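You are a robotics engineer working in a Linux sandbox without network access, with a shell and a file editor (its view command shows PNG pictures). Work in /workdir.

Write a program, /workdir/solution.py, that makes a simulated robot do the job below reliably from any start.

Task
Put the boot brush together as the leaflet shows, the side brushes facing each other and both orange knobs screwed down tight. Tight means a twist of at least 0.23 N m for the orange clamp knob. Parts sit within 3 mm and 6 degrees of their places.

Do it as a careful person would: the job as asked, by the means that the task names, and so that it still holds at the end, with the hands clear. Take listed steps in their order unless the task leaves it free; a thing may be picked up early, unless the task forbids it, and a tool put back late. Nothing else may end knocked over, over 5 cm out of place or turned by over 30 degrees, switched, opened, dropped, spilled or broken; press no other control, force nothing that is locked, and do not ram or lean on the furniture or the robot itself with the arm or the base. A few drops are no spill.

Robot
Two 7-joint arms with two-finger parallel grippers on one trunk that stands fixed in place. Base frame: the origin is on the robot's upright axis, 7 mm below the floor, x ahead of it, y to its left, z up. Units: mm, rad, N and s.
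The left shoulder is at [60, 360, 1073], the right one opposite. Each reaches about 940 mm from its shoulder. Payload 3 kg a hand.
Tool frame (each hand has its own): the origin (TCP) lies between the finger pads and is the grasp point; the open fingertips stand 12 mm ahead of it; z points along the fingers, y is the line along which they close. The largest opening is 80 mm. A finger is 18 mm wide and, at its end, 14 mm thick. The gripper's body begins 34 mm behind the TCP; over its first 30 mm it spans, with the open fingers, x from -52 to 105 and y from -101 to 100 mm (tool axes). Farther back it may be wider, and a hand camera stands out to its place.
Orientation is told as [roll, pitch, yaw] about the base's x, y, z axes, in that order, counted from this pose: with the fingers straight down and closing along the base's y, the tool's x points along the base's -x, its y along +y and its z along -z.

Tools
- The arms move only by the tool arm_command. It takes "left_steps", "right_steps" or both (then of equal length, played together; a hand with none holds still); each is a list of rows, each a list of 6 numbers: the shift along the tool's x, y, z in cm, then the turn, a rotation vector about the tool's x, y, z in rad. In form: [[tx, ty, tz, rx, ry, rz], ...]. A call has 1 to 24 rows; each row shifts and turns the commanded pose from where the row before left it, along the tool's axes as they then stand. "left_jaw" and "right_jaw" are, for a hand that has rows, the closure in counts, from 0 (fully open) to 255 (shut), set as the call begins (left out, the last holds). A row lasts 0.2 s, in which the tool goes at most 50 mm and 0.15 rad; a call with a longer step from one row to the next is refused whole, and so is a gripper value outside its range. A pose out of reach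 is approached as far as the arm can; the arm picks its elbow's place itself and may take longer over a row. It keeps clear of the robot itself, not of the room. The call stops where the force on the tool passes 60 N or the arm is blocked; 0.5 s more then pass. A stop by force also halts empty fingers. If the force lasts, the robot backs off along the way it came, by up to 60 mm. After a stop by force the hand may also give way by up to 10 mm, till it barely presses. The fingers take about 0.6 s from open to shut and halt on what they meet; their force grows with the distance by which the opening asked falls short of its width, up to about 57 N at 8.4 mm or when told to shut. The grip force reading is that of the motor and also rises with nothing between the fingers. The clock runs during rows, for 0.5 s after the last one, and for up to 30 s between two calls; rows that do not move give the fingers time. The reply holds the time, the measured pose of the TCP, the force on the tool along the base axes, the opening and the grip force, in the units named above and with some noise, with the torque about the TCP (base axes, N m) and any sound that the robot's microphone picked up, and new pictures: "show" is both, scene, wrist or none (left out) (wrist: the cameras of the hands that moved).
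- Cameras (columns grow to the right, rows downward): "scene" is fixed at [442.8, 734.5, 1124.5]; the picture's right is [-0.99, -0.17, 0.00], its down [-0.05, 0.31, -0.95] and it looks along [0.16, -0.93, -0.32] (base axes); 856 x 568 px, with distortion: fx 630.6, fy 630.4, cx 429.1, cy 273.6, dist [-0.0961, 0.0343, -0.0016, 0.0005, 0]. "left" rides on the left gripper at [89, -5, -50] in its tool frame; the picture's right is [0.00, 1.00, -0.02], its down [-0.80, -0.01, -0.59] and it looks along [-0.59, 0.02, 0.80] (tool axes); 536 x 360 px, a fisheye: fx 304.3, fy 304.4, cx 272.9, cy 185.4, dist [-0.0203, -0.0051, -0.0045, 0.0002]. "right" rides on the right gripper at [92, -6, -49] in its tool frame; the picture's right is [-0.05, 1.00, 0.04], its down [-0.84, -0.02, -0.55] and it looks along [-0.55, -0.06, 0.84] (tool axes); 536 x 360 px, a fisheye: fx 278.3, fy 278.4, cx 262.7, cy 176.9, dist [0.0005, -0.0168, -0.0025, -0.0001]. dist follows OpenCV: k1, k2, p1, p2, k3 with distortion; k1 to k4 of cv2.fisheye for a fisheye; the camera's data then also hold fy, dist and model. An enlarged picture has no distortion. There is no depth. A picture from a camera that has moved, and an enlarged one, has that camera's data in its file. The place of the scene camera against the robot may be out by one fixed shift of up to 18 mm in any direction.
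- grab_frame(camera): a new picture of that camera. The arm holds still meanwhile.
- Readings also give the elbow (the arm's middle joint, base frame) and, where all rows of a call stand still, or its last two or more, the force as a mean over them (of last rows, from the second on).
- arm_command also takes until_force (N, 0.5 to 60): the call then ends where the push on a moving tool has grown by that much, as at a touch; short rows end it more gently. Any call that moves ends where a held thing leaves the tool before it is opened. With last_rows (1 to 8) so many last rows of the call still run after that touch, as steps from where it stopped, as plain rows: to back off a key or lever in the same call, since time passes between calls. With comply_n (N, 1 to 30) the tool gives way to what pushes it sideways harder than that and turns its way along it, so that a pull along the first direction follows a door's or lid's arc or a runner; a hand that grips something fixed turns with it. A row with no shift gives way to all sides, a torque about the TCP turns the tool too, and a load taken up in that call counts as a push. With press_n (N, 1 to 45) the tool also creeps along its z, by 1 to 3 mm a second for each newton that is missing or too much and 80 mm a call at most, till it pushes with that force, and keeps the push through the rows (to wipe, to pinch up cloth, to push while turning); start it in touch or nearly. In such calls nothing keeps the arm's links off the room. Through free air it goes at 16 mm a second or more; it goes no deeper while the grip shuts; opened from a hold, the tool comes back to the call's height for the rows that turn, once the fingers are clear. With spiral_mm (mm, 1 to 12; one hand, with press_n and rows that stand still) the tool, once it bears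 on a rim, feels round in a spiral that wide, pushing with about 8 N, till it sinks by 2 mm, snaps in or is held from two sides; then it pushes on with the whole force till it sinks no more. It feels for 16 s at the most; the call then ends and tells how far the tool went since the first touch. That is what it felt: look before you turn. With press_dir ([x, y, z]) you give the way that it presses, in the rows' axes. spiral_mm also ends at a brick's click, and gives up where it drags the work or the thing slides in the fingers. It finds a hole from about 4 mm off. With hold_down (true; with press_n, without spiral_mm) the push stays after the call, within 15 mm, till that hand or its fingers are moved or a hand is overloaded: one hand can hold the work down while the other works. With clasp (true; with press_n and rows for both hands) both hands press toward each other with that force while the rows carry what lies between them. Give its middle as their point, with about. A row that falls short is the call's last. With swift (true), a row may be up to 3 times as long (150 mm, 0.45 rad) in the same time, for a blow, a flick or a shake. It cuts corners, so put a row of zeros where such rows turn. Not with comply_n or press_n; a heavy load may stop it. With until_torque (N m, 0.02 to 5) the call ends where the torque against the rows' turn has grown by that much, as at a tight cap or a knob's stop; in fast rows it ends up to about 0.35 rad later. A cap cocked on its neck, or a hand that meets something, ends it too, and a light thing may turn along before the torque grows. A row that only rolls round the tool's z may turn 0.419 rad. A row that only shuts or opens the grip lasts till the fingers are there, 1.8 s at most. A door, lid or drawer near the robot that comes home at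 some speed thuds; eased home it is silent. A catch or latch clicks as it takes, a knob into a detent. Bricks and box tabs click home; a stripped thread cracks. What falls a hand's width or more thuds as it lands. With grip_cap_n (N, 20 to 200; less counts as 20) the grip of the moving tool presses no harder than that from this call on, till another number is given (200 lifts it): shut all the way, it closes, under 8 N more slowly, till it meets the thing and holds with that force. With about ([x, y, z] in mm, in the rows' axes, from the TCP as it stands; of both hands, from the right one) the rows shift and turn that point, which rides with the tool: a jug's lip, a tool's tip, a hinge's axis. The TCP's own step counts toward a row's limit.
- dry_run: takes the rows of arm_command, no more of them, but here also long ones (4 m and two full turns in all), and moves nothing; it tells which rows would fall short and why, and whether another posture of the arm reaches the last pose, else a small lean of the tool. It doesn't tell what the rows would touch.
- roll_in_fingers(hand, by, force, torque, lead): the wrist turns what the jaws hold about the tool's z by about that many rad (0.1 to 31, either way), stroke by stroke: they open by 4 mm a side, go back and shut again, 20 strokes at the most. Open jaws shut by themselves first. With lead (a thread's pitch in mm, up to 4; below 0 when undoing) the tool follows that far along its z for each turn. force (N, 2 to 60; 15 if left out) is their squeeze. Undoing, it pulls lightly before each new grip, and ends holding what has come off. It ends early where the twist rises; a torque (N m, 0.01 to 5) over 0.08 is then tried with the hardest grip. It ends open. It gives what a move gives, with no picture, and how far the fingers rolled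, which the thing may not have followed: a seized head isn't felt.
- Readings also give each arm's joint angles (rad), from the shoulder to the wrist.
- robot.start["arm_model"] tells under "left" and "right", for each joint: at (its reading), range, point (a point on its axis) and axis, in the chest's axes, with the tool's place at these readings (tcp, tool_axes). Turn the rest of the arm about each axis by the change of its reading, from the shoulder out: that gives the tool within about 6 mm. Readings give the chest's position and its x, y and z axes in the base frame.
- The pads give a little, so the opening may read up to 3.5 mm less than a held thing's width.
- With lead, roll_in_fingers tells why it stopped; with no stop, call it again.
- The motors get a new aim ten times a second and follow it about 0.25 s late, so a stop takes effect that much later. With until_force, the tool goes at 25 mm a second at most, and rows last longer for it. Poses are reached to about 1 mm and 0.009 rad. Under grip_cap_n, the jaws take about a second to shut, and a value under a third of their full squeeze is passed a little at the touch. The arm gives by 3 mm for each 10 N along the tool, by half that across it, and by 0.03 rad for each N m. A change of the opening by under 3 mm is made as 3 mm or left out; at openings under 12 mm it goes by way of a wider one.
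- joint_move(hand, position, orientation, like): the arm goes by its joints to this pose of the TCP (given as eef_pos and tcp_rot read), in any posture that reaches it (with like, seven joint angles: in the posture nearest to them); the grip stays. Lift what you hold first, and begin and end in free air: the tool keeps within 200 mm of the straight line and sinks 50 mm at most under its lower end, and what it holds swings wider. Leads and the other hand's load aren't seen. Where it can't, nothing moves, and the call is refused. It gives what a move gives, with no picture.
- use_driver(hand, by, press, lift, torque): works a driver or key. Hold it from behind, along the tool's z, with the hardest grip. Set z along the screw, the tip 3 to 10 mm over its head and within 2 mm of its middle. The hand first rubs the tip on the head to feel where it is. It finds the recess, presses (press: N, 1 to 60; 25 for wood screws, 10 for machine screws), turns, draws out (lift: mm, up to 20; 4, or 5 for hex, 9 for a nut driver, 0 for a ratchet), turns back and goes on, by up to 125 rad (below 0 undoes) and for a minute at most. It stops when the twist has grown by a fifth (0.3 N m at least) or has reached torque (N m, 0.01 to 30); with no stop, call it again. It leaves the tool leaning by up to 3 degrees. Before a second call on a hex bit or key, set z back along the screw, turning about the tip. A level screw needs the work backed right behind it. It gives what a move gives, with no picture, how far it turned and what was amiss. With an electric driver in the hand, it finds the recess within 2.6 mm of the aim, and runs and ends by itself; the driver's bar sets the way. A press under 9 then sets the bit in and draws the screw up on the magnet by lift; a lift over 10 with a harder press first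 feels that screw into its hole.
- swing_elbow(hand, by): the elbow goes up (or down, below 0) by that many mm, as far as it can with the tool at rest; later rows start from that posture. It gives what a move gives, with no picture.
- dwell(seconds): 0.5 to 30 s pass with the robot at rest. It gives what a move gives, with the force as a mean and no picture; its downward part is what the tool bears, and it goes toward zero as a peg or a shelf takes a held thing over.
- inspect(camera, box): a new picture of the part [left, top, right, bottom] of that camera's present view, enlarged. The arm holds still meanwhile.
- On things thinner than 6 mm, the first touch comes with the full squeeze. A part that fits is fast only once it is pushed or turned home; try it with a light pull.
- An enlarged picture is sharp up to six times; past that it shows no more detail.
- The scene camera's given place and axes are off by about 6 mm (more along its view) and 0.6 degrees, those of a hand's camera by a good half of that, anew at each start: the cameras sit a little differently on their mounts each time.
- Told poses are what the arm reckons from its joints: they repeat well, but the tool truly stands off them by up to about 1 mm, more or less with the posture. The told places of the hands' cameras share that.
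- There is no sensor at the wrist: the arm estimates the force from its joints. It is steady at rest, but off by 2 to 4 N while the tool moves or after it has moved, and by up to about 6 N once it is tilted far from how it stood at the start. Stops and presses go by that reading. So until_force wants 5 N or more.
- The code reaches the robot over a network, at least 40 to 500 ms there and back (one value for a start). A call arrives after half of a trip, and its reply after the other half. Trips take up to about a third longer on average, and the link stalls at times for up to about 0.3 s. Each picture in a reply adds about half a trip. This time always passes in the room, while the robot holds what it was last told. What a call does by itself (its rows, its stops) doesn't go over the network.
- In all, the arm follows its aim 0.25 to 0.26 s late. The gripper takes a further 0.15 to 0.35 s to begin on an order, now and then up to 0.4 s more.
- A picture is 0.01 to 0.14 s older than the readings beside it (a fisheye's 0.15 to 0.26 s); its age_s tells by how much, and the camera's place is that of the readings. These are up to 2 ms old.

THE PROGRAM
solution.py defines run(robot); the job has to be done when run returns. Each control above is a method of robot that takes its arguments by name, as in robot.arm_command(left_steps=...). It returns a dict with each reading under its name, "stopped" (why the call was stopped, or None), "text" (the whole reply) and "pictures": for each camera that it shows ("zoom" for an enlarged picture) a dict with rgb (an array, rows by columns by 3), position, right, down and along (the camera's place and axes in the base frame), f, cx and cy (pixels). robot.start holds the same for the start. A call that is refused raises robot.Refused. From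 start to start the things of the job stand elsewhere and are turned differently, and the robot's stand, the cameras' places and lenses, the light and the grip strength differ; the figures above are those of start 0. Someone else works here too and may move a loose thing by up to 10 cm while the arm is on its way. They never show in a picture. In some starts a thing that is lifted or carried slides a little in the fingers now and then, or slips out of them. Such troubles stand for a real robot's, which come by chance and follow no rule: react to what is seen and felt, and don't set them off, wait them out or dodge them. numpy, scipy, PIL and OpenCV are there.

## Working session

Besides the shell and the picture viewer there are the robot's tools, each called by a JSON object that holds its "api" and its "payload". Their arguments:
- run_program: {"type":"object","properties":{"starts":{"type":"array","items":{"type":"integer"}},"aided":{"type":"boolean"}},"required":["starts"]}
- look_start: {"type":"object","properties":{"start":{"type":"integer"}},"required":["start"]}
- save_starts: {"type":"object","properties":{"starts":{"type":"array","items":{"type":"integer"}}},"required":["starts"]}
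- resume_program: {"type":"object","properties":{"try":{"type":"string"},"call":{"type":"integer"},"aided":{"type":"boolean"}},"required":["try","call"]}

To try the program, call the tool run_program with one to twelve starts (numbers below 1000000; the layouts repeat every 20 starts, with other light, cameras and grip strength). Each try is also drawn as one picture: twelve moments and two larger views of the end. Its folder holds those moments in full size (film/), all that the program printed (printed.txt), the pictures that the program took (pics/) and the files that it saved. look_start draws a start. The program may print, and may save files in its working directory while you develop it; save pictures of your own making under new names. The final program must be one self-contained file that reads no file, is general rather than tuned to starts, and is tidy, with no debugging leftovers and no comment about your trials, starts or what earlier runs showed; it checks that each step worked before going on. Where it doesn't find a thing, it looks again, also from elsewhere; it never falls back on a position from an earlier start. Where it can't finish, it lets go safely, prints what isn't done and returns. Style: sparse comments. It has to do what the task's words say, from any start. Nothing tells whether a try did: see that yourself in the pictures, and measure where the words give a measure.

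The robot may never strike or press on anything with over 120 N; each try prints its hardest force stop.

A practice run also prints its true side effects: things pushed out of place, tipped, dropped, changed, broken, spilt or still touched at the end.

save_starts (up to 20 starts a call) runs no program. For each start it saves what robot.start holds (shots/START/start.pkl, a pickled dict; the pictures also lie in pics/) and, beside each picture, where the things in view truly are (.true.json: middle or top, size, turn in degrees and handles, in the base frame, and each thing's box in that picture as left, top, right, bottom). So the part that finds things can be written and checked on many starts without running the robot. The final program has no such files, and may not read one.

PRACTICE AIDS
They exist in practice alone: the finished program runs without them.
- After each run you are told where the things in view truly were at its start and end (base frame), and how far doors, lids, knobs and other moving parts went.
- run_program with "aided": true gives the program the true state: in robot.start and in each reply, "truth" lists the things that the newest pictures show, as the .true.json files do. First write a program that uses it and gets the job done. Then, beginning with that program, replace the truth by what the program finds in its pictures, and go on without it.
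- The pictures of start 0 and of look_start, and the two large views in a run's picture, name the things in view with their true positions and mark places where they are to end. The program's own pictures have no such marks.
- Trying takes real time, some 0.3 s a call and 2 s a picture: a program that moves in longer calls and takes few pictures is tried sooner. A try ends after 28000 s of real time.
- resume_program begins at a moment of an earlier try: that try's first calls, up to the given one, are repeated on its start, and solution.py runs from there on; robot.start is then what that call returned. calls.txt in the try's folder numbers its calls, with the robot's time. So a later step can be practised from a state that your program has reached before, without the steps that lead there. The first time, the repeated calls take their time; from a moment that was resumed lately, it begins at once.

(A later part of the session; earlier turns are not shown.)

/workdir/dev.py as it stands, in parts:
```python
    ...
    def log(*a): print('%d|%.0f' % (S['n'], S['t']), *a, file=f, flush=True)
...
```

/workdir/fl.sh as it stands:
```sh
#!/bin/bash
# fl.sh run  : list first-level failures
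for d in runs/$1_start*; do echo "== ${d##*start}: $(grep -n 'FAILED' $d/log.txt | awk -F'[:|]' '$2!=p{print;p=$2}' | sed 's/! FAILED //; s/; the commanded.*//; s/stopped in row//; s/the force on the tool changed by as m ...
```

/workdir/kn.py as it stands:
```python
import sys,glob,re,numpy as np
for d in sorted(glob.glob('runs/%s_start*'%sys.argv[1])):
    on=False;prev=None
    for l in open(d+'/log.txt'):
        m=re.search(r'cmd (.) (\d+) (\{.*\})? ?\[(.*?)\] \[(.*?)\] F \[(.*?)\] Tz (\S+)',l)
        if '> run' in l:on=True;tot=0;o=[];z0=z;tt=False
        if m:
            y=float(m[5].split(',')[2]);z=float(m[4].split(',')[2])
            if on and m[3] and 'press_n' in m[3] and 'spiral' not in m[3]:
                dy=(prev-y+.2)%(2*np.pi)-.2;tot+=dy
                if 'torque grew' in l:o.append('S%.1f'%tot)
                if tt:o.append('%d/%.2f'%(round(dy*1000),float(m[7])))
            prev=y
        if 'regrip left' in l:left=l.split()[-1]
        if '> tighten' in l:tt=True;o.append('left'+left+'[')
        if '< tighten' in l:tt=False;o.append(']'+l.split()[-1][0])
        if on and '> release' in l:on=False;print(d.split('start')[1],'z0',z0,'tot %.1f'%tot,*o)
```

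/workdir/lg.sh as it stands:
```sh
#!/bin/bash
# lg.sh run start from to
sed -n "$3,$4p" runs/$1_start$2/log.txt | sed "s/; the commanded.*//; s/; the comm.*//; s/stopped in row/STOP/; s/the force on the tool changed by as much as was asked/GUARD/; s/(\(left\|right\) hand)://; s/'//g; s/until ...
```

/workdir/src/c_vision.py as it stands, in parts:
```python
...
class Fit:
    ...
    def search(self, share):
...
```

{"api": "run_program", "payload": {"starts": [203,204,207,208,210,211,212,213,214,216], "aided": true}}

```text
start 203: the program ran to its end; ended at 785 s after 401 calls; force stops 0; side effects: none; picture: runs/035_start203/film.png
truly, at the start (base frame, mm): boot brush base middle [612.0, -75.0, 793.0], turned -92.0 degrees; flat tread brush middle [410.0, -55.0, 764.0], turned 35.0 degrees; black riser middle [563.0, 85.0, 766.0], turned 112.0 degrees; dark side brush middle [695.0, 152.0, 761.0], turned 172.0 degrees; flat tread brush middle [469.0, -305.0, 764.0], turned -8.0 degrees; black riser middle [565.0, -262.0, 766.0], turned 6.0 degrees; dark side brush middle [633.0, -353.0, 761.0], turned 75.0 degrees; orange clamp knob middle [419.0, 147.0, 753.0], turned -14.0 degrees; orange clamp knob middle [410.0, -223.0, 753.0], turned -7.0 degrees; silver stud middle [482.0, 336.0, 767.0], turned -67.0 degrees; red heel stud middle [465.0, 377.0, 770.0], turned -67.0 degrees; long stud block middle [456.0, 398.0, 754.0], turned -67.0 degrees; boot brush leaflet middle [857.0, -66.0, 876.0], turned -89.0 degrees; silver stud middle [447.0, 418.0, 767.0], turned -67.0 degrees
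truly, at the end (base frame, mm): boot brush base middle [615.0, -74.0, 793.0], turned -93.0 degrees; flat tread brush middle [647.0, -76.0, 776.0], turned 87.0 degrees; black riser middle [610.0, -164.0, 777.0], turned 87.0 degrees; dark side brush middle [610.0, -152.0, 813.0], turned 87.0 degrees; flat tread brush middle [583.0, -72.0, 776.0], turned -93.0 degrees; black riser middle [620.0, 17.0, 777.0], turned 87.0 degrees; dark side brush middle [619.0, 5.0, 813.0], turned -93.0 degrees; orange clamp knob middle [620.0, 17.0, 836.0], turned -86.0 degrees; orange clamp knob middle [610.0, -164.0, 836.0], turned 67.0 degrees; red heel stud middle [465.0, 377.0, 770.0], turned -67.0 degrees; silver stud middle [447.0, 418.0, 767.0], turned -67.0 degrees; silver stud middle [430.0, 460.0, 767.0], turned -67.0 degrees; silver stud middle [482.0, 336.0, 767.0], turned -67.0 degrees; long stud block middle [456.0, 398.0, 754.0], turned -67.0 degrees
0

start 204: the program ran to its end; ended at 829 s after 395 calls; force stops 0; side effects: none; picture: runs/035_start204/film.png
truly, at the start (base frame, mm): boot brush base middle [711.0, -88.0, 781.0], turned 87.0 degrees; flat tread brush middle [701.0, 166.0, 753.0], turned -33.0 degrees; black riser middle [528.0, 183.0, 754.0], turned -125.0 degrees; dark side brush middle [507.0, 87.0, 749.0], turned -174.0 degrees; flat tread brush middle [746.0, -281.0, 753.0], turned -138.0 degrees; black riser middle [611.0, -311.0, 754.0], turned 122.0 degrees; dark side brush middle [552.0, -201.0, 749.0], turned 118.0 degrees; orange clamp knob middle [561.0, 253.0, 742.0], turned 48.0 degrees; orange clamp knob middle [470.0, -236.0, 742.0], turned -144.0 degrees; silver stud middle [632.0, 367.0, 756.0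], turned -59.0 degrees; red heel stud middle [609.0, 406.0, 759.0], turned -59.0 degrees; long stud block middle [598.0, 425.0, 743.0], turned -59.0 degrees; silver stud middle [586.0, 445.0, 756.0], turned -59.0 degrees; silver stud middle [563.0, 483.0, 756.0], turned -59.0 degrees
truly, at the end (base frame, mm): boot brush base middle [712.0, -88.0, 781.0], turned 86.0 degrees; flat tread brush middle [681.0, -86.0, 764.0], turned -94.0 degrees; black riser middle [706.0, -177.0, 766.0], turned 86.0 degrees; dark side brush middle [708.0, -164.0, 801.0], turned 86.0 degrees; flat tread brush middle [743.0, -89.0, 764.0], turned -94.0 degrees; black riser middle [717.0, 1.0, 766.0], turned 86.0 degrees; dark side brush middle [717.0, -11.0, 801.0], turned -94.0 degrees; orange clamp knob middle [718.0, 1.0, 824.0], turned -75.0 degrees; orange clamp knob middle [706.0, -177.0, 824.0], turned 160.0 degrees; silver stud middle [563.0, 483.0, 756.0], turned -59.0 degrees; silver stud middle [586.0, 445.0, 756.0], turned -59.0 degrees; red heel stud middle [609.0, 406.0, 759.0], turned -59.0 degrees; long stud block middle [598.0, 425.0, 743.0], turned -59.0 degrees; silver stud middle [632.0, 367.0, 756.0], turned -59.0 degrees
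0

start 207: the program ran to its end; ended at 849 s after 444 calls; force stops 0; side effects: none; picture: runs/035_start207/film.png
truly, at the start (base frame, mm): boot brush base middle [676.0, -72.0, 789.0], turned 81.0 degrees; flat tread brush middle [496.0, 64.0, 762.0], turned -94.0 degrees; black riser middle [419.0, 0.0, 763.0], turned 25.0 degrees; dark side brush middle [520.0, -230.0, 758.0], turned -176.0 degrees; flat tread brush middle [657.0, 178.0, 762.0], turned 88.0 degrees; black riser middle [462.0, -104.0, 763.0], turned -64.0 degrees; dark side brush middle [428.0, -271.0, 758.0], turned 153.0 degrees; orange clamp knob middle [544.0, 193.0, 751.0], turned -165.0 degrees; orange clamp knob middle [646.0, -224.0, 751.0], turned 167.0 degrees; silver stud middle [509.0, 243.0, 765.0], turned -51.0 degrees; red heel stud middle [480.0, 278.0, 768.0], turned -51.0 degrees; silver stud middle [452.0, 313.0, 765.0], turned -51.0 degrees; long stud block middle [466.0, 295.0, 752.0], turned -51.0 degrees; silver stud middle [424.0, 348.0, 765.0], turned -51.0 degrees
truly, at the end (base frame, mm): boot brush base middle [677.0, -72.0, 789.0], turned 81.0 degrees; flat tread brush middle [707.0, -77.0, 773.0], turned -99.0 degrees; black riser middle [662.0, -159.0, 774.0], turned 81.0 degrees; dark side brush middle [665.0, -147.0, 809.0], turned 80.0 degrees; flat tread brush middle [646.0, -67.0, 773.0], turned 80.0 degrees; black riser middle [691.0, 15.0, 774.0], turned -100.0 degrees; dark side brush middle [689.0, 3.0, 809.0], turned -100.0 degrees; orange clamp knob middle [691.0, 15.0, 832.0], turned -44.0 degrees; orange clamp knob middle [662.0, -159.0, 832.0], turned -92.0 degrees; silver stud middle [424.0, 348.0, 765.0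], turned -51.0 degrees; silver stud middle [452.0, 313.0, 765.0], turned -51.0 degrees; red heel stud middle [480.0, 278.0, 768.0], turned -51.0 degrees; long stud block middle [466.0, 295.0, 752.0], turned -51.0 degrees; silver stud middle [509.0, 243.0, 765.0], turned -51.0 degrees; short stud block middle [445.0, 595.0, 765.0], turned -107.0 degrees
truly, parts that move: light switch rocker turns from -7 (shut) to 7 (open) degrees: 7 at the start, 7 to 7 on the way, 7 at the end
1 the tread brush is not where it was

start 208: the program ran to its end; ended at 921 s after 460 calls; force stops 0; side effects: none; picture: runs/035_start208/film.png
truly, at the start (base frame, mm): boot brush base middle [655.0, -3.0, 793.0], turned -88.0 degrees; flat tread brush middle [575.0, 203.0, 764.0], turned 63.0 degrees; black riser middle [450.0, 132.0, 765.0], turned -165.0 degrees; dark side brush middle [729.0, 304.0, 760.0], turned 55.0 degrees; flat tread brush middle [509.0, -247.0, 764.0], turned -118.0 degrees; black riser middle [651.0, -221.0, 765.0], turned 2.0 degrees; dark side brush middle [479.0, 2.0, 760.0], turned -89.0 degrees; orange clamp knob middle [621.0, 300.0, 752.0], turned 79.0 degrees; orange clamp knob middle [439.0, -160.0, 752.0], turned -80.0 degrees; silver stud middle [521.0, 348.0, 766.0], turned -75.0 degrees; red heel stud middle [510.0, 391.0, 769.0], turned -75.0 degrees; silver stud middle [498.0, 435.0, 766.0], turned -75.0 degrees; long stud block middle [504.0, 413.0, 753.0], turned -75.0 degrees; silver stud middle [486.0, 478.0, 766.0], turned -75.0 degrees
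truly, at the end (base frame, mm): boot brush base middle [659.0, -2.0, 793.0], turned -89.0 degrees; flat tread brush middle [625.0, -3.0, 776.0], turned -89.0 degrees; black riser middle [661.0, -96.0, 777.0], turned 92.0 degrees; dark side brush middle [661.0, -84.0, 814.0], turned 91.0 degrees; flat tread brush middle [692.0, -1.0, 776.0], turned -89.0 degrees; black riser middle [656.0, 93.0, 777.0], turned 93.0 degrees; dark side brush middle [657.0, 80.0, 814.0], turned -89.0 degrees; orange clamp knob middle [656.0, 93.0, 839.0], turned -109.0 degrees; orange clamp knob middle [661.0, -96.0, 839.0], turned 161.0 degrees; red heel stud middle [510.0, 391.0, 769.0], turned -75.0 degrees; silver stud middle [498.0, 435.0, 766.0], turned -75.0 degrees; silver stud middle [486.0, 478.0, 766.0], turned -75.0 degrees; silver stud middle [521.0, 348.0, 766.0], turned -75.0 degrees; long stud block middle [504.0, 413.0, 753.0], turned -75.0 degrees; short stud block middle [612.0, 676.0, 753.0], turned -134.0 degrees
truly, parts that move: light switch rocker turns from -7 (shut) to 7 (open) degrees: 7 at the start, 7 to 7 on the way, 7 at the end
1 the tread brush slipped out of the fingers

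start 210: the program ran to its end; ended at 824 s after 414 calls; force stops 0; side effects: none; picture: runs/035_start210/film.png
truly, at the start (base frame, mm): boot brush base middle [607.0, 10.0, 785.0], turned 10.0 degrees; flat tread brush middle [547.0, -169.0, 755.0], turned 164.0 degrees; black riser middle [580.0, 324.0, 757.0], turned -147.0 degrees; dark side brush middle [664.0, 162.0, 751.0], turned 106.0 degrees; flat tread brush middle [510.0, 238.0, 755.0], turned 87.0 degrees; black riser middle [434.0, -162.0, 757.0], turned 84.0 degrees; dark side brush middle [410.0, -60.0, 751.0], turned -59.0 degrees; orange clamp knob middle [396.0, 251.0, 744.0], turned -118.0 degrees; orange clamp knob middle [365.0, -153.0, 744.0], turned -113.0 degrees; red heel stud middle [446.0, 470.0, 760.0], turned -134.0 degrees; silver stud middle [477.0, 502.0, 758.0], turned -134.0 degrees; silver stud middle [508.0, 535.0, 758.0], turned -134.0 degrees; silver stud middle [415.0, 437.0, 758.0], turned -134.0 degrees; long stud block middle [462.0, 486.0, 745.0], turned -134.0 degrees; stud leaflet middle [890.0, 609.0, 869.0], turned -93.0 degrees
truly, at the end (base frame, mm): boot brush base middle [608.0, 9.0, 785.0], turned 10.0 degrees; flat tread brush middle [602.0, 42.0, 767.0], turned -170.0 degrees; black riser middle [516.0, -7.0, 769.0], turned -170.0 degrees; dark side brush middle [688.0, 24.0, 806.0], turned -170.0 degrees; flat tread brush middle [614.0, -23.0, 767.0], turned 10.0 degrees; black riser middle [701.0, 26.0, 769.0], turned -170.0 degrees; dark side brush middle [528.0, -5.0, 806.0], turned 10.0 degrees; orange clamp knob middle [516.0, -7.0, 830.0], turned 65.0 degrees; orange clamp knob middle [701.0, 26.0, 830.0],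 turned -117.0 degrees; red heel stud middle [446.0, 470.0, 760.0], turned -134.0 degrees; silver stud middle [415.0, 437.0, 758.0], turned -134.0 degrees; silver stud middle [477.0, 502.0, 758.0], turned -134.0 degrees; silver stud middle [508.0, 535.0, 758.0], turned -134.0 degrees; long stud block middle [462.0, 486.0, 745.0], turned -134.0 degrees; short stud block middle [501.0, 714.0, 745.0], turned -92.0 degrees
1 the tread brush is not where it was

start 211: the program ran to its end; ended at 1089 s after 510 calls; force stops 0; side effects: none; picture: runs/035_start211/film.png
truly, at the start (base frame, mm): boot brush base middle [619.0, 22.0, 791.0], turned 160.0 degrees; flat tread brush middle [655.0, -190.0, 762.0], turned 9.0 degrees; black riser middle [505.0, 170.0, 763.0], turned 94.0 degrees; dark side brush middle [369.0, 140.0, 758.0], turned -179.0 degrees; flat tread brush middle [690.0, 238.0, 762.0], turned 78.0 degrees; black riser middle [433.0, -29.0, 763.0], turned -47.0 degrees; dark side brush middle [375.0, 313.0, 758.0], turned 9.0 degrees; orange clamp knob middle [576.0, 188.0, 751.0], turned -26.0 degrees; orange clamp knob middle [462.0, -190.0, 751.0], turned 53.0 degrees; silver stud middle [454.0, 387.0, 764.0], turned -67.0 degrees; red heel stud middle [436.0, 429.0, 767.0], turned -67.0 degrees; silver stud middle [419.0, 470.0, 764.0], turned -67.0 degrees; long stud block middle [427.0, 450.0, 751.0], turned -67.0 degrees; silver stud middle [401.0, 512.0, 764.0], turned -67.0 degrees
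truly, at the end (base frame, mm): boot brush base middle [618.0, 22.0, 791.0], turned 161.0 degrees; flat tread brush middle [607.0, -9.0, 774.0], turned 161.0 degrees; black riser middle [528.0, 53.0, 775.0], turned 161.0 degrees; dark side brush middle [695.0, -5.0, 813.0], turned 161.0 degrees; flat tread brush middle [628.0, 53.0, 774.0], turned -19.0 degrees; black riser middle [708.0, -9.0, 775.0], turned -19.0 degrees; dark side brush middle [541.0, 49.0, 813.0], turned -19.0 degrees; orange clamp knob middle [707.0, -9.0, 837.0], turned -91.0 degrees; orange clamp knob middle [528.0, 53.0, 837.0], turned 84.0 degrees; red heel stud middle [436.0, 429.0, 767.0], turned -67.0 degrees; silver stud middle [454.0, 387.0, 764.0], turned -67.0 degrees; silver stud middle [419.0, 470.0, 764.0], turned -67.0 degrees; long stud block middle [427.0, 450.0, 751.0], turned -67.0 degrees; silver stud middle [401.0, 512.0, 764.0], turned -67.0 degrees
3 the tread brush slipped out of the fingers; the side brush slipped out of the fingers

start 212: the program ran to its end; ended at 1078 s after 471 calls; force stops 0; side effects: none; picture: runs/035_start212/film.png
truly, at the start (base frame, mm): boot brush base middle [672.0, 97.0, 788.0], turned -68.0 degrees; flat tread brush middle [635.0, 387.0, 761.0], turned -46.0 degrees; black riser middle [812.0, 139.0, 762.0], turned -2.0 degrees; dark side brush middle [492.0, 337.0, 757.0], turned 178.0 degrees; flat tread brush middle [640.0, -98.0, 761.0], turned -57.0 degrees; black riser middle [789.0, -186.0, 762.0], turned -135.0 degrees; dark side brush middle [484.0, -127.0, 757.0], turned -140.0 degrees; orange clamp knob middle [666.0, 259.0, 750.0], turned -45.0 degrees; orange clamp knob middle [748.0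, -90.0, 750.0], turned 95.0 degrees; silver stud middle [555.0, 494.0, 764.0], turned -70.0 degrees
truly, at the end (base frame, mm): boot brush base middle [673.0, 97.0, 788.0], turned -67.0 degrees; flat tread brush middle [700.0, 109.0, 772.0], turned -67.0 degrees; black riser middle [638.0, 178.0, 773.0], turned -68.0 degrees; dark side brush middle [643.0, 167.0, 808.0], turned -68.0 degrees; flat tread brush middle [644.0, 85.0, 772.0], turned -68.0 degrees; black riser middle [707.0, 15.0, 773.0], turned -66.0 degrees; dark side brush middle [702.0, 27.0, 808.0], turned 112.0 degrees; orange clamp knob middle [639.0, 178.0, 831.0], turned 155.0 degrees; orange clamp knob middle [706.0, 15.0, 831.0], turned -158.0 degrees; silver stud middle [555.0, 494.0, 764.0], turned -70.0 degrees; red heel stud middle [539.0, 537.0, 767.0], turned -70.0 degrees; silver stud middle [524.0, 579.0, 764.0], turned -70.0 degrees; long stud block middle [532.0, 558.0, 751.0], turned -70.0 degrees; silver stud middle [509.0, 621.0, 764.0], turned -70.0 degrees
truly, parts that move: light switch rocker turns from -7 (shut) to 7 (open) degrees: 7 at the start, 7 to 7 on the way, 7 at the end
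0

start 213: the program ran to its end; ended at 967 s after 433 calls; force stops 0; side effects: none; picture: runs/035_start213/film.png
truly, at the start (base frame, mm): boot brush base middle [691.0, 9.0, 796.0], turned -124.0 degrees; flat tread brush middle [762.0, 230.0, 767.0], turned 179.0 degrees; black riser middle [561.0, 299.0, 768.0], turned -65.0 degrees; dark side brush middle [513.0, 127.0, 763.0], turned 76.0 degrees; flat tread brush middle [512.0, -70.0, 767.0], turned -44.0 degrees; black riser middle [539.0, -218.0, 768.0], turned -62.0 degrees; dark side brush middle [725.0, -226.0, 763.0], turned 7.0 degrees; orange clamp knob middle [632.0, 242.0, 756.0], turned -98.0 degrees; orange clamp knob middle [448.0, -180.0, 756.0], turned 150.0 degrees; silver stud middle [523.0, 422.0, 770.0], turned -148.0 degrees; red heel stud middle [561.0, 446.0, 772.0], turned -148.0 degrees; long stud block middle [580.0, 458.0, 756.0], turned -148.0 degrees; silver stud middle [599.0, 470.0, 770.0], turned -148.0 degrees; silver stud middle [637.0, 494.0, 770.0], turned -148.0 degrees
truly, at the end (base frame, mm): boot brush base middle [691.0, 9.0, 796.0], turned -125.0 degrees; flat tread brush middle [665.0, 27.0, 779.0], turned -125.0 degrees; black riser middle [743.0, 86.0, 780.0], turned -125.0 degrees; dark side brush middle [737.0, 76.0, 817.0], turned -125.0 degrees; flat tread brush middle [718.0, -9.0, 779.0], turned 55.0 degrees; black riser middle [638.0, -67.0, 780.0], turned -124.0 degrees; dark side brush middle [645.0, -57.0, 817.0], turned 56.0 degrees; orange clamp knob middle [744.0, 86.0, 841.0], turned -85.0 degrees; orange clamp knob middle [638.0, -67.0, 841.0], turned 3.0 degrees; silver stud middle [523.0, 422.0, 770.0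], turned -148.0 degrees; red heel stud middle [561.0, 446.0, 772.0], turned -148.0 degrees; silver stud middle [599.0, 470.0, 770.0], turned -148.0 degrees; long stud block middle [580.0, 458.0, 756.0], turned -148.0 degrees; silver stud middle [637.0, 494.0, 770.0], turned -148.0 degrees
truly, parts that move: light switch rocker turns from -7 (shut) to 7 (open) degrees: 7 at the start, 7 to 7 on the way, 7 at the end
1 the knob is not where it was

start 214: the program ran to its end; ended at 995 s after 495 calls; force stops 0; side effects: none; picture: runs/035_start214/film.png
truly, at the start (base frame, mm): boot brush base middle [571.0, 5.0, 792.0], turned -100.0 degrees; flat tread brush middle [636.0, -228.0, 763.0], turned 9.0 degrees; black riser middle [689.0, 65.0, 765.0], turned 75.0 degrees; dark side brush middle [442.0, -194.0, 759.0], turned 7.0 degrees; flat tread brush middle [561.0, 250.0, 763.0], turned -5.0 degrees; black riser middle [514.0, -214.0, 765.0], turned -105.0 degrees; dark side brush middle [394.0, 74.0, 759.0], turned -133.0 degrees; orange clamp knob middle [453.0, -63.0, 752.0], turned 76.0 degrees; orange clamp knob middle [709.0, -42.0, 752.0], turned 122.0 degrees; silver stud middle [468.0, 379.0, 766.0], turned -88.0 degrees; red heel stud middle [466.0, 424.0, 769.0], turned -88.0 degrees; boot brush leaflet middle [868.0, -75.0, 877.0], turned -90.0 degrees; long stud block middle [465.0, 447.0, 753.0], turned -88.0 degrees; silver stud middle [465.0, 469.0, 766.0], turned -88.0 degrees; silver stud middle [463.0, 514.0, 766.0], turned -88.0 degrees
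truly, at the end (base frame, mm): boot brush base middle [571.0, 4.0, 792.0], turned -101.0 degrees; flat tread brush middle [539.0, 10.0, 775.0], turned -101.0 degrees; black riser middle [553.0, -86.0, 776.0], turned 80.0 degrees; dark side brush middle [586.0, 83.0, 813.0], turned -101.0 degrees; flat tread brush middle [602.0, -1.0, 775.0], turned 80.0 degrees; black riser middle [587.0, 95.0, 776.0], turned -100.0 degrees; dark side brush middle [556.0, -73.0, 813.0], turned 80.0 degrees; orange clamp knob middle [587.0, 95.0, 836.0], turned 62.0 degrees; orange clamp knob middle [554.0, -86.0, 836.0], turned 15.0 degrees; red heel stud middle [466.0, 424.0, 769.0], turned -88.0 degrees; silver stud middle [468.0, 379.0, 766.0], turned -88.0 degrees; silver stud middle [465.0, 469.0, 766.0], turned -88.0 degrees; silver stud middle [463.0, 514.0, 766.0], turned -88.0 degrees; long stud block middle [465.0, 447.0, 753.0], turned -88.0 degrees; short stud block middle [419.0, 634.0, 753.0], turned -89.0 degrees
2 the tread brush is not where it was; the tread brush does not sit right

start 216: the program ran to its end; ended at 969 s after 454 calls; force stops 0; side effects: none; picture: runs/035_start216/film.png
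truly, at the start (base frame, mm): boot brush base middle [675.0, -22.0, 784.0], turned 97.0 degrees; flat tread brush middle [767.0, 217.0, 757.0], turned 15.0 degrees; black riser middle [504.0, 39.0, 758.0], turned -151.0 degrees; dark side brush middle [576.0, 181.0, 753.0], turned -119.0 degrees; flat tread brush middle [717.0, -222.0, 757.0], turned 46.0 degrees; black riser middle [542.0, -255.0, 758.0], turned -104.0 degrees; dark side brush middle [491.0, -169.0, 753.0], turned -2.0 degrees; orange clamp knob middle [558.0, 287.0, 746.0], turned -116.0 degrees; orange clamp knob middle [823.0, -122.0, 746.0], turned -57.0 degrees; silver stud middle [474.0, 376.0, 760.0], turned -134.0 degrees; red heel stud middle [506.0, 408.0, 763.0], turned -134.0 degrees; silver stud middle [537.0, 440.0, 760.0], turned -134.0 degrees; long stud block middle [522.0, 424.0, 747.0], turned -134.0 degrees; silver stud middle [569.0, 472.0, 760.0], turned -134.0 degrees
truly, at the end (base frame, mm): boot brush base middle [683.0, -21.0, 784.0], turned 90.0 degrees; flat tread brush middle [652.0, -21.0, 768.0], turned -90.0 degrees; black riser middle [684.0, -109.0, 769.0], turned -90.0 degrees; dark side brush middle [683.0, 56.0, 804.0], turned -90.0 degrees; flat tread brush middle [715.0, -20.0, 768.0], turned 90.0 degrees; black riser middle [683.0, 68.0, 769.0], turned -90.0 degrees; dark side brush middle [684.0, -97.0, 804.0], turned 91.0 degrees; orange clamp knob middle [683.0, 68.0, 827.0], turned -82.0 degrees; orange clamp knob middle [684.0, -109.0, 827.0], turned -42.0 degrees; long stud block middle [522.0, 424.0, 747.0], turned -134.0 degrees
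truly, parts that move: light switch rocker turns from -7 (shut) to 7 (open) degrees: 7 at the start, 7 to 7 on the way, 7 at the end
2 the tread brush is not where it was; the riser does not sit right
```

```bash
cd /workdir; ./fl.sh 035; python3 kn.py 035
```

```text
== 203: 
== 204: 
== 207: 141:69|139 approach the tread brush is not where it was;
== 208: 106:51|104 line_up the tread brush slipped out of the fingers;
== 210: 94:45|92 approach the tread brush is not where it was;
== 211: 150:74|162 line_up the tread brush slipped out of the fingers;213:114|244 line_up the tread brush slipped out of the fingers;463:258|549 lower the side brush slipped out of the fingers;
== 212: 
== 213: 395:215|481 approach the knob is not where it was;
== 214: 96:45|92 approach the tread brush is not where it was;256:150|289 check_seat the tread brush does not sit right;
== 216: 139:69|154 approach the tread brush is not where it was;303:161|348 check_seat the riser does not sit right;
203 z0 852.3 tot 46.7 S46.2 left-0.5[ -4/-0.16 93/0.27 97/0.25 100/0.32 103/0.14 91/0.45 19/-0.02 ]T
203 z0 851.5 tot 46.2 S46.0 left-0.7[ 4/-0.10 82/0.41 95/0.35 11/0.28 ]T
204 z0 837.8 tot 34.9 S34.6 left-0.4[ -1/-0.22 84/0.17 96/0.31 98/0.47 9/0.15 ]T
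204 z0 837.2 tot 35.1 S13.9 left3.7[ 0/-0.02 97/-0.10 98/-0.17 99/-0.01 98/0.00 0/0.00 ]F S34.8 left-0.4[ 0/-0.14 83/0.34 100/0.38 92/0.47 9/0.27 ]T
207 z0 851.9 tot 44.6 S44.3 left-0.6[ 3/-0.10 87/0.40 98/0.33 93/0.66 12/0.01 ]T
207 z0 850.3 tot 44.7 S44.4 left-1.0[ 0/-0.39 88/0.10 94/0.57 96/0.77 15/0.24 ]T
208 z0 853.7 tot 43.6 S43.3 left-0.0[ -2/0.14 89/0.10 96/0.68 99/0.61 17/0.14 ]T
208 z0 857.8 tot 43.6 S43.3 left-0.4[ 2/-0.09 87/0.20 94/0.43 96/0.48 11/0.27 ]T
210 z0 844.4 tot 35.2 S35.0 left-0.1[ 0/-0.07 79/0.72 94/0.57 12/0.26 ]T
210 z0 844.2 tot 35.2 S34.9 left-0.3[ 0/-0.20 89/0.24 98/0.53 92/0.71 16/-0.09 ]T
211 z0 851.3 tot 35.1 S34.8 left-0.4[ 0/0.27 91/0.22 90/0.67 91/0.83 20/0.62 ]T
211 z0 852.7 tot 35.0 S34.7 left-0.0[ 1/-0.03 86/0.31 93/0.49 97/0.71 14/-0.04 ]T
212 z0 844.2 tot 36.9 left-0.6[ 0/-0.01 88/0.45 94/0.50 98/0.69 8/0.48 ]T
212 z0 844.0 tot 37.0 S36.7 left-0.6[ 0/0.01 86/0.43 96/0.35 96/0.85 9/0.55 ]T
213 z0 857.8 tot 31.6 S31.2 left0.1[ 0/0.03 95/0.26 94/0.52 97/0.44 93/0.77 10/0.56 ]T
213 z0 854.5 tot 31.5 S31.3 left-0.2[ 0/-0.12 82/0.33 96/0.57 10/0.19 ]T
214 z0 850.4 tot 41.2 S40.9 left-0.3[ -2/0.19 87/0.29 98/0.60 98/0.48 10/0.36 ]T
214 z0 854.7 tot 41.2 S40.9 left-0.4[ 1/-0.06 84/0.34 101/0.35 96/0.66 11/0.00 ]T
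216 z0 841.7 tot 38.4 S38.2 left-0.5[ 4/0.09 84/0.49 96/0.57 8/0.22 ]T
216 z0 841.3 tot 38.6 S38.4 left-0.6[ -4/0.13 84/0.64 97/0.59 14/0.20 ]T
```

```bash
cd /workdir && ./lg.sh 035 214 226 290 170; echo; ./lg.sh 035 216 280 304 170
```

```text
127|258 cmd l 2 [607.8 43.1 782.7] [-0.004 0.003 -1.754] F [-0.7 0.3 -0.4] Tz 0.0 w 42.1 
128|259 cmd l 2 [607.6 40.9 783.4] [-0.004 0.005 -1.761] F [-0.6 0.8 -0.8] Tz -0.03 w 42.1 
129|261 cmd l 7 {force: 7} [607.9 40.3 780.7] [-0.003 0.002 -1.763] F [-1.0 0.8 0.5] Tz 0.08 w 42.1 STOP 4 GUARD
130|262 cmd l 2 [607.8 40.4 782.8] [-0.003 0.005 -1.763] F [-1.0 0.5 -1.6] Tz 0.05 w 42.1 
131|263 cmd l 2 [609.8 43.9 783.8] [0.003 -0.002 -1.752] F [-0.3 1.5 -1.4] Tz 0.02 w 42.1 
132|265 cmd l 7 {force: 7} [610.1 43.0 781.1] [0.002 -0.002 -1.752] F [-2.1 -0.4 -1.3] Tz -0.04 w 41.7 STOP 4 GUARD
133|266 cmd l 2 [609.8 43.8 783.1] [0.002 -0.002 -1.752] F [-1.4 0.8 -2.0] Tz -0.02 w 41.7 
134|267 cmd l 2 [606.4 41.4 783.7] [-0.003 0.007 -1.763] F [-1.8 0.5 -2.0] Tz 0.01 w 41.7 
135|268 cmd l 7 {force: 7} [606.8 41.2 781.6] [-0.003 0.007 -1.761] F [-1.4 -0.1 -1.1] Tz 0.06 w 41.7 STOP 4 GUARD
136|270 cmd l 2 [606.6 41.6 784.6] [-0.003 0.007 -1.761] F [-0.9 0.0 -1.8] Tz 0.02 w 41.7 
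137|271 cmd l 2 [609.6 41.2 783.7] [0.002 0.001 -1.761] F [-1.0 0.1 -1.8] Tz -0.07 w 41.7 
138|272 cmd l 8 {force: 7} [609.2 41.0 780.1] [0.002 0.001 -1.761] F [-1.8 0.9 -1.1] Tz 0.04 w 41.7 STOP 6 GUARD
139|274 cmd l 2 [610.2 41.8 782.9] [0.002 0.001 -1.761] F [-0.7 1.2 -2.1] Tz -0.06 w 41.7 
140|275 cmd l 2 [608.2 44.1 782.5] [0.002 0.001 -1.761] F [0.0 0.4 -1.2] Tz -0.06 w 41.7 
141|276 cmd l 7 {force: 7} [608.2 42.8 780.9] [0.002 0.0 -1.761] F [0.1 1.1 0.1] Tz -0.06 w 41.7 STOP 4 GUARD
142|277 cmd l 2 [608.2 44.1 783.7] [0.002 0.001 -1.761] F [0.0 0.3 -1.4] Tz -0.05 w 41.7 
143|278 cmd l 2 [607.3 40.9 783.0] [-0.005 -0.002 -1.754] F [0.1 -0.6 -1.6] Tz 0.0 w 41.7 
144|280 cmd l 7 {force: 7} [609.0 40.4 776.9] [-0.004 -0.021 -1.75] F [-1.1 -0.3 -1.1] Tz -0.05 w 41.7 STOP 7 GUARD
144|280 < work_in True
144|280 < insert True
144|280 > release left
145|282 cmd l 1 {left_jaw: 102} [609.0 40.4 777.2] [-0.004 -0.021 -1.75] F [-0.8 -0.9 0.6] Tz 0.02 w 48.0 
146|284 cmd l 5 [608.8 39.8 807.0] [-0.004 -0.021 -1.75] F [-2.4 0.8 -1.5] Tz -0.09 w 48.0 
147|286 cmd l 5 [608.6 40.1 903.6] [-0.004 -0.021 -1.75] F [-0.6 0.6 0.1] Tz 0.01 w 48.0 
147|286 > check_seat left tread brush
149|289 cmd l 12 [534.2 23.9 908.2] [0.0 -0.002 -0.531] F [-0.1 -0.4 0.1] Tz 0.03 w 48.0 
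150|289 fit#91 track_base base sup 0.75 n 147 d [1.2 1.1 0 0 0 0.6] [570.3 4.6 743.5] y79.8 t0.0 ERR [-0.7 -0.4 1. ] -0.2
150|289 fit#92 track_base base sup 0.74 n 147 d [1.2 1.1 0 0 0 0.6] [570.3 4.6 743.5] y79.8 t0.0 ERR [-0.7 -0.4 1. ] -0.2
150|289 fit#93 sits tread brush sup 0.75 n 16 d [-0.9 -1.3 0.3 0 0 -0.7] [600.9 -2.3 755.4] y79.2 t0.0 ERR [-1.1 -0.3 -3.1] 0.2 tilt 3
150|289 fit#94 sits tread brush sup 1.00 n 20 d [-0.6 -1.5 3.3 0 0 -1. ] [601.2 -2.5 758.4] y78.8 t0.0 ERR [-0.8 -0.5 -0.2] -0.2 tilt 3
150|289 ! FAILED check_seat the tread brush does not sit right
150|289 ! FAILED fit the tread brush does not sit right
150|289 ! FAILED step the tread brush does not sit right
150|289 > let_go
150|289 > survey 
151|293 cmd l 11 [490.4 420.7 1069.8] [0.0 0.398 -0.002] F [-2.2 -0.4 3.2] Tz -0.05 w 48.0 
152|295 cmd r 7 [705.4 -347.5 1069.1] [0.002 0.306 -0.002] F [-1.7 0.0 1.9] Tz 0.03 w 53.0 
153|297 cmd r 1 {right_jaw: 0} [705.5 -347.8 1069.5] [0.002 0.304 -0.003] F [-1.7 0.2 2.2] Tz 0.14 w 80.0 
155|299 cmd r 7 [685.3 -107.7 1069.8] [0.002 0.295 -0.002] F [-1.4 -0.1 1.4] Tz 0.13 w 80.0 
157|301 cmd r 5 [564.9 -207.6 1069.6] [0.0 0.449 -0.004] F [0.7 0.6 0.9] Tz 0.11 w 80.0 
159|304 cmd r 6 [465.5 -398.3 1069.5] [0.0 0.402 0.0] F [-0.3 0.8 1.9] Tz 0.09 w 80.0 
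161|306 cmd l 7 [705.4 347.5 1070.7] [0.0 0.304 0.0] F [-1.8 0.3 2.2] Tz 0.04 w 48.0 
162|308 cmd l 1 {left_jaw: 0} [705.7 347.5 1069.7] [0.0 0.304 0.002] F [-1.7 0.8 1.3] Tz -0.03 w 80.0 
164|310 cmd l 7 [685.6 107.6 1069.9] [0.0 0.304 0.002] F [-2.6 0.4 1.7] Tz -0.04 w 80.0 
166|312 cmd l 5 [565.6 208.0 1069.8] [0.0 0.447 0.0] F [-1.6 -0.1 2.4] Tz -0.09 w 80.0 
168|315 cmd l 6 [466.3 398.8 1069.8] [0.002 0.4 -0.001] F [-2.1 1.3 2.2] Tz 0.0 w 80.0 
169|315 fit#95 survey riser sup 0.95 n 360 d [0 0 0 0 0 0.1] [513. -214.4 743.5] y74.2 t0.0 ERR [-1. -0.4 -0.7] -0.8
169|315 fit#96 survey riser sup 0.96 n 660 d [0 0 0 0 0 0.1] [688.3 64.9 743.5] y73.8 t0.0 ERR [-0.7 -0.1 -0.7] -1.2
169|315 fit#97 survey side brush sup 0.99 n 262 d [0.2 -0.1 0 0 0 -0.2] [428.7 -196.1 743.5] y7.1 t0.0 ERR [-0.8 -0.6 0 ] 0.1
169|315 fit#98 survey side brush sup 1.00 n 340 d [-0.2 0.4 0 0 0 0 ] [401.8 82.8 743.5] y-133.6 t0.0 ERR [-0.9 -0.3 0 ] -0.6
169|315 fit#99 survey knob sup 0.94 n 443 d [0. 0.1 0 0 0 -1.1] [709.1 -42.6 743.5] y-17.9 t0.0 ERR [0.1 -0.6 -0.3] -4.9
169|315 fit#100 survey knob sup 0.92 n 303 d [0 0.2 0 0 0 -5.9] [452.4 -62.8 743.5] y36.7 t0.0 ERR [-0.6 0.2 -0.3] 5.7
169|315 fit#101 track_base base sup 0.69 n 1308 d [0.2 -0.7 0 0 0 0.1] [570.5 3.9 743.5] y79.9 t0.0 ERR [-0.5 -1.1 1. ] -0.1
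169|315 fit#102 track_base base sup 0.69 n 1308 d [0.2 -0.7 0 0 0 0.1] [570.5 3.9 743.5] y79.9 t0.0 ERR [-0.5 -1.1 1. ] -0.1
169|315 > hunt tread brush 
170|323 cmd r 12 [572.1 25.7 908.5] [0.0 -0.004 -0.725] F [-0.6 -1.0 -0.1] Tz 0.03 w 80.0 
172|328 cmd r 19 [594.0 -40.9 908.7] [-0.004 -0.001 1.37] F [1.9 -0.6 0.4] Tz 0.0 w 80.0 
174|333 cmd r 19 [639.5 11.1 908.8] [-0.003 0.005 -2.813] F [-0.5 0.2 0.3] Tz 0.22 w 80.0 
175|333 fit#103 sits tread brush sup 0.97 n 35 d [0.7 -1.1 0.9 0 0 -2.2] [602.7 -2.8 756.1] y77.8 t0.0 ERR [0.7 -0.8 -2.5] -1.2 tilt 3
175|333 fit#104 sits tread brush sup 0.98 n 111 d [-0.9 -1.1 2.9 0 0 -0.5] [601.1 -2.8 758. ] y79.4 t0.0 ERR [-0.9 -0.8 -0.6] 0.4 tilt 3
175|333 < hunt True
175|333 > step riser
175|333 > approach riser
175|333 > next_move 
175|333 < next_move right cost 1.5 open 48 at [513. -214. 779.] lean [0. 0 0.] -> seat [586.6 94.7 755.1] y79.9 t0.0

150|326 cmd r 11 [686.2 -111.9 897.9] [0.0 0.002 -3.021] F [1.0 -0.7 -0.5] Tz 0.08 w 27.8 
151|328 cmd r 2 {force: 12} [686.1 -110.7 883.7] [0.0 0.0 -3.016] F [1.5 0.5 -0.3] Tz 0.11 w 27.8 
152|328 fit#101 check_hold riser sup 0.67 n 63 d [0.7 0.7 -0.7 0 0 0 ] [686.1 -111.6 849.5] y97.2 t0.3 ERR [0.2 -1.6 0.7] 0.2 tilt 1
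152|328 fit#102 check_hold riser sup 0.66 n 64 d [0.4 0.7 -0.3 0 0.8 0 ] [686.1 -111.6 849.1] y97.2 t0.6 ERR [-0.1 -1.6 0.3] 0.2 tilt 1
152|328 fit#103 track_base base sup 0.88 n 69 d [-0.1 -0.3 0 0 0 -0.2] [674.9 -22.7 738.5] y96.9 t0.0 ERR [-0.1 -0.7 2.4] -0.1
152|328 fit#104 track_base base sup 0.90 n 69 d [-0.1 -0.3 0 0 0 -0.2] [674.9 -22.7 738.5] y96.9 t0.0 ERR [-0.1 -0.7 2.4] -0.1
153|330 cmd r 2 {force: 12} [685.3 -111.0 883.7] [0.0 0.0 -3.016] F [0.3 0.5 -0.3] Tz 0.11 w 27.8 
153|330 > insert right riser[685.6 -111.3 749.7] y96.9 t0.0
153|330 > work_in right 
154|335 cmd r 24 {force: 7} [685.7 -110.4 835.8] [0.002 -0.002 -3.016] F [0.5 0.5 -1.6] Tz 0.1 w 27.8 
155|340 cmd r 19 {force: 7} [685.4 -110.8 800.1] [0.0 0.0 -3.017] F [2.2 0.4 -0.5] Tz 0.12 w 27.8 
155|340 < work_in True
155|340 < insert True
155|340 > release right
156|341 cmd r 1 {right_jaw: 131} [685.4 -110.8 799.8] [0.0 -0.002 -3.016] F [-0.1 0.4 -0.4] Tz 0.14 w 38.9 
157|343 cmd r 5 [685.2 -110.5 829.7] [0.002 0.0 -3.016] F [0.8 0.0 -0.5] Tz 0.0 w 38.9 
158|344 cmd r 4 [685.1 -110.7 898.1] [0.0 -0.002 -3.016] F [-0.6 0.8 -0.4] Tz -0.02 w 38.9 
158|344 > check_seat right riser
160|348 cmd r 11 [695.6 -57.1 903.2] [0.002 0.0 2.089] F [-1.1 -0.3 -0.9] Tz 0.06 w 38.9 
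161|348 fit#105 track_base base sup 0.94 n 140 d [-0.2 0 0 0 0 -0.1] [674.7 -22.7 738.5] y96.7 t0.0 ERR [-0.3 -0.7 2.4] -0.3
161|348 fit#106 track_base base sup 0.94 n 140 d [-0.2 0 0 0 0 -0.1] [674.7 -22.6 738.5] y96.7 t0.0 ERR [-0.3 -0.6 2.4] -0.3
161|348 fit#107 sits riser sup 0.31 n 103 d [0.2 0.9 1.3 0 0 1.2] [685.4 -110.4 751. ] y97.9 t0.0 ERR [0.4 -0.4 2.2] 1.9
161|348 fit#108 sits riser sup 0.41 n 83 d [0.3 0.9 -0.2 0 0 1.2] [685.5 -110.4 749.5] y98.0 t0.0 ERR [0.5 -0.4 0.7] 2.0
161|348 ! FAILED check_seat the riser does not sit right
161|348 ! FAILED fit the riser does not sit right
```

```bash
cd /workdir && ./lg.sh 035 214 186 226 180
```

```text
104|207 cmd r 12 [604.9 -14.0 909.2] [0.002 0.002 2.662] F [-1.8 0.1 1.0] Tz 0.14 w 53.0 
105|207 fit#82 track_base base sup 0.90 n 291 d [0.1 -0.3 0 0 0 0 ] [570.3 4.2 743.5] y79.9 t0.0 ERR [-0.7 -0.8 1. ] -0.1
105|207 fit#83 track_base base sup 0.90 n 291 d [0.1 -0.3 0 0 0 0 ] [570.3 4.2 743.5] y79.9 t0.0 ERR [-0.7 -0.8 1. ] -0.1
105|207 fit#84 sits tread brush sup 1.00 n 14 d [-0.8 0.4 -0.4 0 0 0.3] [538. 10.2 754.8] y80.2 t0.0 ERR [-1. 0.2 -0.8] 0.2
105|207 fit#85 sits tread brush sup 1.00 n 14 d [-0.8 0.3 -0.7 0 0 0.3] [538. 10.1 754.4] y80.2 t0.0 ERR [-1. 0.1 -1.2] 0.2
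105|207 > step tread brush
105|207 > approach tread brush
105|207 > next_move 
105|207 < next_move left cost 9.0 open 62 at [606. 245. 764.] lean [0. 0 0.] -> seat [601.8 -1.5 755.1] y-100.1 t0.0
106|214 cmd r 24 [489.2 -420.3 1069.4] [0.002 0.398 -0.003] F [0.4 1.4 0.2] Tz 0.17 w 53.0 
107|216 cmd l 1 {left_jaw: 58} [480.8 436.5 1069.3] [-0.004 0.403 -0.001] F [-1.9 1.4 1.1] Tz 0.09 w 62.0 
108|221 cmd l 24 [587.8 272.0 926.5] [-0.022 -0.058 -2.777] F [-1.2 0.5 0.6] Tz 0.1 w 62.0 
109|223 cmd l 5 [605.0 244.5 903.2] [0.004 0.0 3.048] F [-1.6 0.0 -0.1] Tz 0.09 w 62.0 
110|227 cmd l 3 {force: 12} [605.5 245.2 822.9] [0.004 -0.002 3.049] F [-0.1 0.3 0.9] Tz 0.14 w 62.0 
111|227 fit#86 approach tread brush sup 1.00 n 21 d [-0.5 -0.9 0 0 0 0.5] [560.6 248.7 743.5] y175.2 t0.0 ERR [-0.4 -1.3 -0.1] 0.2
111|227 > next_move 
111|227 < next_move left cost 3.0 open 62 at [605. 245. 764.] lean [0. 0 0.] -> seat [601.8 -1.5 755.1] y-100.1 t0.0
111|227 > take 
112|229 cmd l 1 {left_jaw: 58} [605.4 245.2 823.0] [0.004 0.0 3.049] F [-0.2 0.4 1.0] Tz 0.14 w 62.0 
113|230 cmd l 2 {force: 12} [604.9 243.8 823.1] [0.003 0.0 3.058] F [-0.1 1.1 0.1] Tz 0.09 w 62.0 
114|233 cmd l 3 {force: 10} [604.8 244.4 764.3] [0.003 -0.002 3.058] F [-0.5 0.7 0.2] Tz 0.05 w 62.0 
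115|235 cmd l 1 {left_jaw: 255} [604.8 244.5 764.4] [-0.002 -0.003 3.058] F [-0.4 1.1 -0.3] Tz 0.04 w 42.1 
116|237 cmd l 1 {left_jaw: 130} [604.9 244.5 764.4] [-0.002 -0.002 3.058] F [-1.9 0.7 1.4] Tz 0.05 w 42.1 
116|237 > fit 
116|237 > line_up left tread brush tread brush[601.8 -1.5 755.1] y-100.1 t0.0
117|239 cmd l 7 [605.2 244.3 883.7] [-0.002 -0.002 3.058] F [-0.8 -1.3 -0.8] Tz -0.01 w 42.1 
118|242 cmd l 14 [609.7 41.6 883.4] [-0.002 0.002 -1.75] F [0.6 1.2 -1.2] Tz -0.02 w 42.1 
119|247 cmd l 4 {force: 12} [609.6 42.4 798.3] [-0.002 0.002 -1.75] F [-0.2 1.4 -0.9] Tz 0.12 w 42.1 
120|247 fit#87 check_hold tread brush sup 1.00 n 21 d [-0.8 0.3 0 0 0 0 ] [602. -1.8 777.7] y-100.3 t0.3 ERR [0 -0.9 -0.8] 0.7
120|247 fit#88 check_hold tread brush sup 1.00 n 21 d [-0.7 0.3 -0.2 0 -0.2 0 ] [602. -1.9 778. ] y-100.3 t0.1 ERR [0 -0.9 -0.6] 0.7
120|247 fit#89 track_base base sup 0.80 n 59 d [-1.3 -0.7 0 0 0 -0.6] [569. 3.5 743.5] y79.2 t0.0 ERR [-2. -1.5 1. ] -0.8
120|247 fit#90 track_base base sup 0.80 n 59 d [-1.3 -0.7 0 0 0 -0.6] [569. 3.5 743.5] y79.2 t0.0 ERR [-2. -1.5 1. ] -0.8
121|248 cmd l 2 {force: 12} [608.1 42.0 799.3] [-0.002 0.002 -1.76] F [-0.9 0.8 -1.0] Tz 0.09 w 42.1 
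122|250 cmd l 1 {left_jaw: 255} [608.2 41.7 798.6] [0.002 0.0 -1.759] F [-1.3 0.8 -0.2] Tz 0.05 w 42.1 
122|250 > insert left tread brush[600.5 -2.5 755.1] y-100.8 t0.0
122|250 > work_in left 
123|253 cmd l 15 {force: 7} [608.7 41.0 780.4] [0.002 -0.009 -1.763] F [1.2 1.0 -0.7] Tz 0.01 w 42.1 STOP 13 GUARD
124|254 cmd l 2 [608.4 42.1 782.1] [0.002 -0.005 -1.76] F [0.7 0.3 0.4] Tz 0.01 w 42.1 
125|255 cmd l 2 [607.7 42.9 783.0] [-0.003 0.004 -1.754] F [0.6 0.5 0.5] Tz 0.04 w 42.1 
126|257 cmd l 7 {force: 7} [608.3 42.9 780.6] [-0.003 0.0 -1.754] F [-0.8 1.6 0.4] Tz 0.05 w 42.1 STOP 5 GUARD
127|258 cmd l 2 [607.8 43.1 782.7] [-0.004 0.003 -1.754] F [-0.7 0.3 -0.4] Tz 0.0 w 42.1 
```

```bash
cd /workdir && cat > hs.py <<'EOF'
# hop statistics per insertion
import sys,glob,re,numpy as np,collections
R=collections.defaultdict(list)
for run in sys.argv[1:]:
  for d in sorted(glob.glob('runs/%s_start*'%run)):
    on=False;kind=None
    for l in open(d+'/log.txt'):
        m=re.search(r'> line_up \w+ (tread|riser|side|knob)',l)
        if m:kind=m[1];tb=None;sh=None
        if kind and 'track_base' in l and tb is None:
            dd=[float(x) for x in re.search(r' d \[(.*?)\]',l)[1].split()];tb='n%s d%.1f,%.1f,%.1f'%(re.search(r' n (\d+)',l)[1],dd[0],dd[1],dd[5])
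        m=re.search(r'cmd (.) (\d+) (\{.*\})? ?\[(.*?)\] \[(.*?)\] F',l)
        if '> work_in' in l:on=True;n=0;r0=r;p0=p;up=0
        if m:
            r=np.array(eval(m[5]));p=np.array(eval(m[4]))
            if on and not m[3]:up+=1
        if '< work_in' in l:
            on=False;R[kind].append('%s:h%d l%.0f%s%s'%(d.split('start')[1],up//2,1000*np.hypot(*(r-r0)[:2]),'' if 'True' in l else ' FAIL',' (%s | %.1f,%.1f)'%(tb,*(p-p0)[:2]) if up else ' y'+tb.split(',')[-1] if kind=='tread' else ''))
for k,v in R.items():print(k,'; '.join(x for x in v if k=='tread' or 'h0' not in x),len(v))
EOF
python3 hs.py 026 027 033 034 035
```

```text
tread 100:h4 l6 (n63 d0.6,-0.9,-0.2 | -1.7,-0.3); 100:h0 l2 y-0.1; 112:h2 l2 (n48 d0.5,0.2,-0.0 | -0.3,-0.4); 112:h0 l4 y0.1; 15:h0 l4 y-0.1; 15:h0 l2 y0.1; 109:h0 l6 y-0.0; 109:h0 l4 y0.0; 110:h6 l5 (n53 d0.1,-0.3,0.3 | -0.1,1.3); 114:h4 l2 (n62 d1.0,-1.7,-0.1 | -1.8,0.7); 114:h9 l5 (n37 d1.9,-0.8,-0.3 | -2.5,1.0); 118:h0 l0 y0.1; 118:h0 l4 y0.0; 15:h1 l7 (n50 d-0.9,-0.5,-0.1 | -0.4,1.4); 15:h0 l3 y0.0; 19:h0 l2 y0.0; 19:h0 l4 y0.2; 203:h0 l0 y0.3; 203:h0 l2 y0.2; 204:h1 l3 (n53 d0.3,0.3,0.1 | -0.3,0.6); 204:h0 l2 y-0.1; 207:h0 l2 y0.1; 207:h1 l9 (n61 d-1.4,0.2,-0.8 | -0.3,0.4); 208:h0 l4 y0.2; 208:h0 l1 y0.2; 210:h0 l4 y0.3; 210:h0 l2 y-0.1; 211:h0 l9 y-0.1; 211:h0 l1 y-0.9; 212:h0 l1 y-0.4; 212:h0 l2 y0.2; 213:h0 l4 y-0.1; 213:h0 l4 y0.0; 214:h4 l4 (n78 d-0.0,0.6,-0.1 | -0.9,-0.4); 214:h7 l22 (n59 d-1.3,-0.7,-0.6 | 0.8,-1.3); 216:h0 l4 y0.1; 216:h0 l5 y0.4 37
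riser 212:h11 l4 (n50 d-0.2,-0.9,0.0 | -1.9,4.6); 214:h1 l0 (n78 d-0.2,0.6,0.0 | -0.7,0.7) 32
side 100:h2 l9 (n54 d-0.2,-0.3,-0.1 | -0.5,-1.3); 100:h2 l2 (n43 d-0.7,0.6,-0.2 | -0.7,-1.1); 109:h9 l4 (n48 d0.5,-0.9,-0.2 | -1.7,1.0); 19:h5 l2 (n54 d-1.1,0.0,0.2 | 1.8,-0.8); 208:h1 l0 (n48 d-0.2,0.6,-0.1 | -1.1,-0.3); 210:h2 l0 (n54 d0.2,-0.9,-0.2 | 0.4,-1.1); 210:h6 l2 (n53 d-0.4,0.4,-0.2 | -0.4,2.2); 211:h4 l4 (n54 d1.0,-0.1,0.0 | -0.5,0.8); 212:h3 l2 (n56 d-1.1,-0.9,-0.3 | 1.7,-0.1); 212:h3 l4 (n54 d1.2,-0.3,-0.2 | -0.4,-0.5); 213:h4 l2 (n50 d0.0,0.4,-0.1 | -1.0,0.6) 30
knob 100:h2 l2 (n66 d0.7,-0.8,0.2 | 0.5,-1.6); 100:h5 l2 (n44 d-1.8,1.5,-0.2 | 2.7,-1.8); 109:h3 l7 (n10 d-0.3,0.3,-0.1 | 1.2,0.9); 15:h2 l1 (n66 d-0.2,0.3,-0.2 | 0.4,-1.2); 203:h3 l5 (n38 d-0.4,-0.9,0.1 | 2.3,1.2); 204:h3 l2 (n8 d0.6,-0.1,0.0 | 1.4,0.6); 207:h1 l2 (n9 d-0.0,0.0,0.0 | -1.4,-0.3); 208:h1 l0 (n14 d-1.2,0.5,-0.4 | -0.9,1.9); 212:h5 l5 (n67 d-1.4,1.4,0.1 | 1.5,-1.0); 216:h3 l2 (n30 d0.5,-0.2,-0.1 | 1.2,0.6) 29
```

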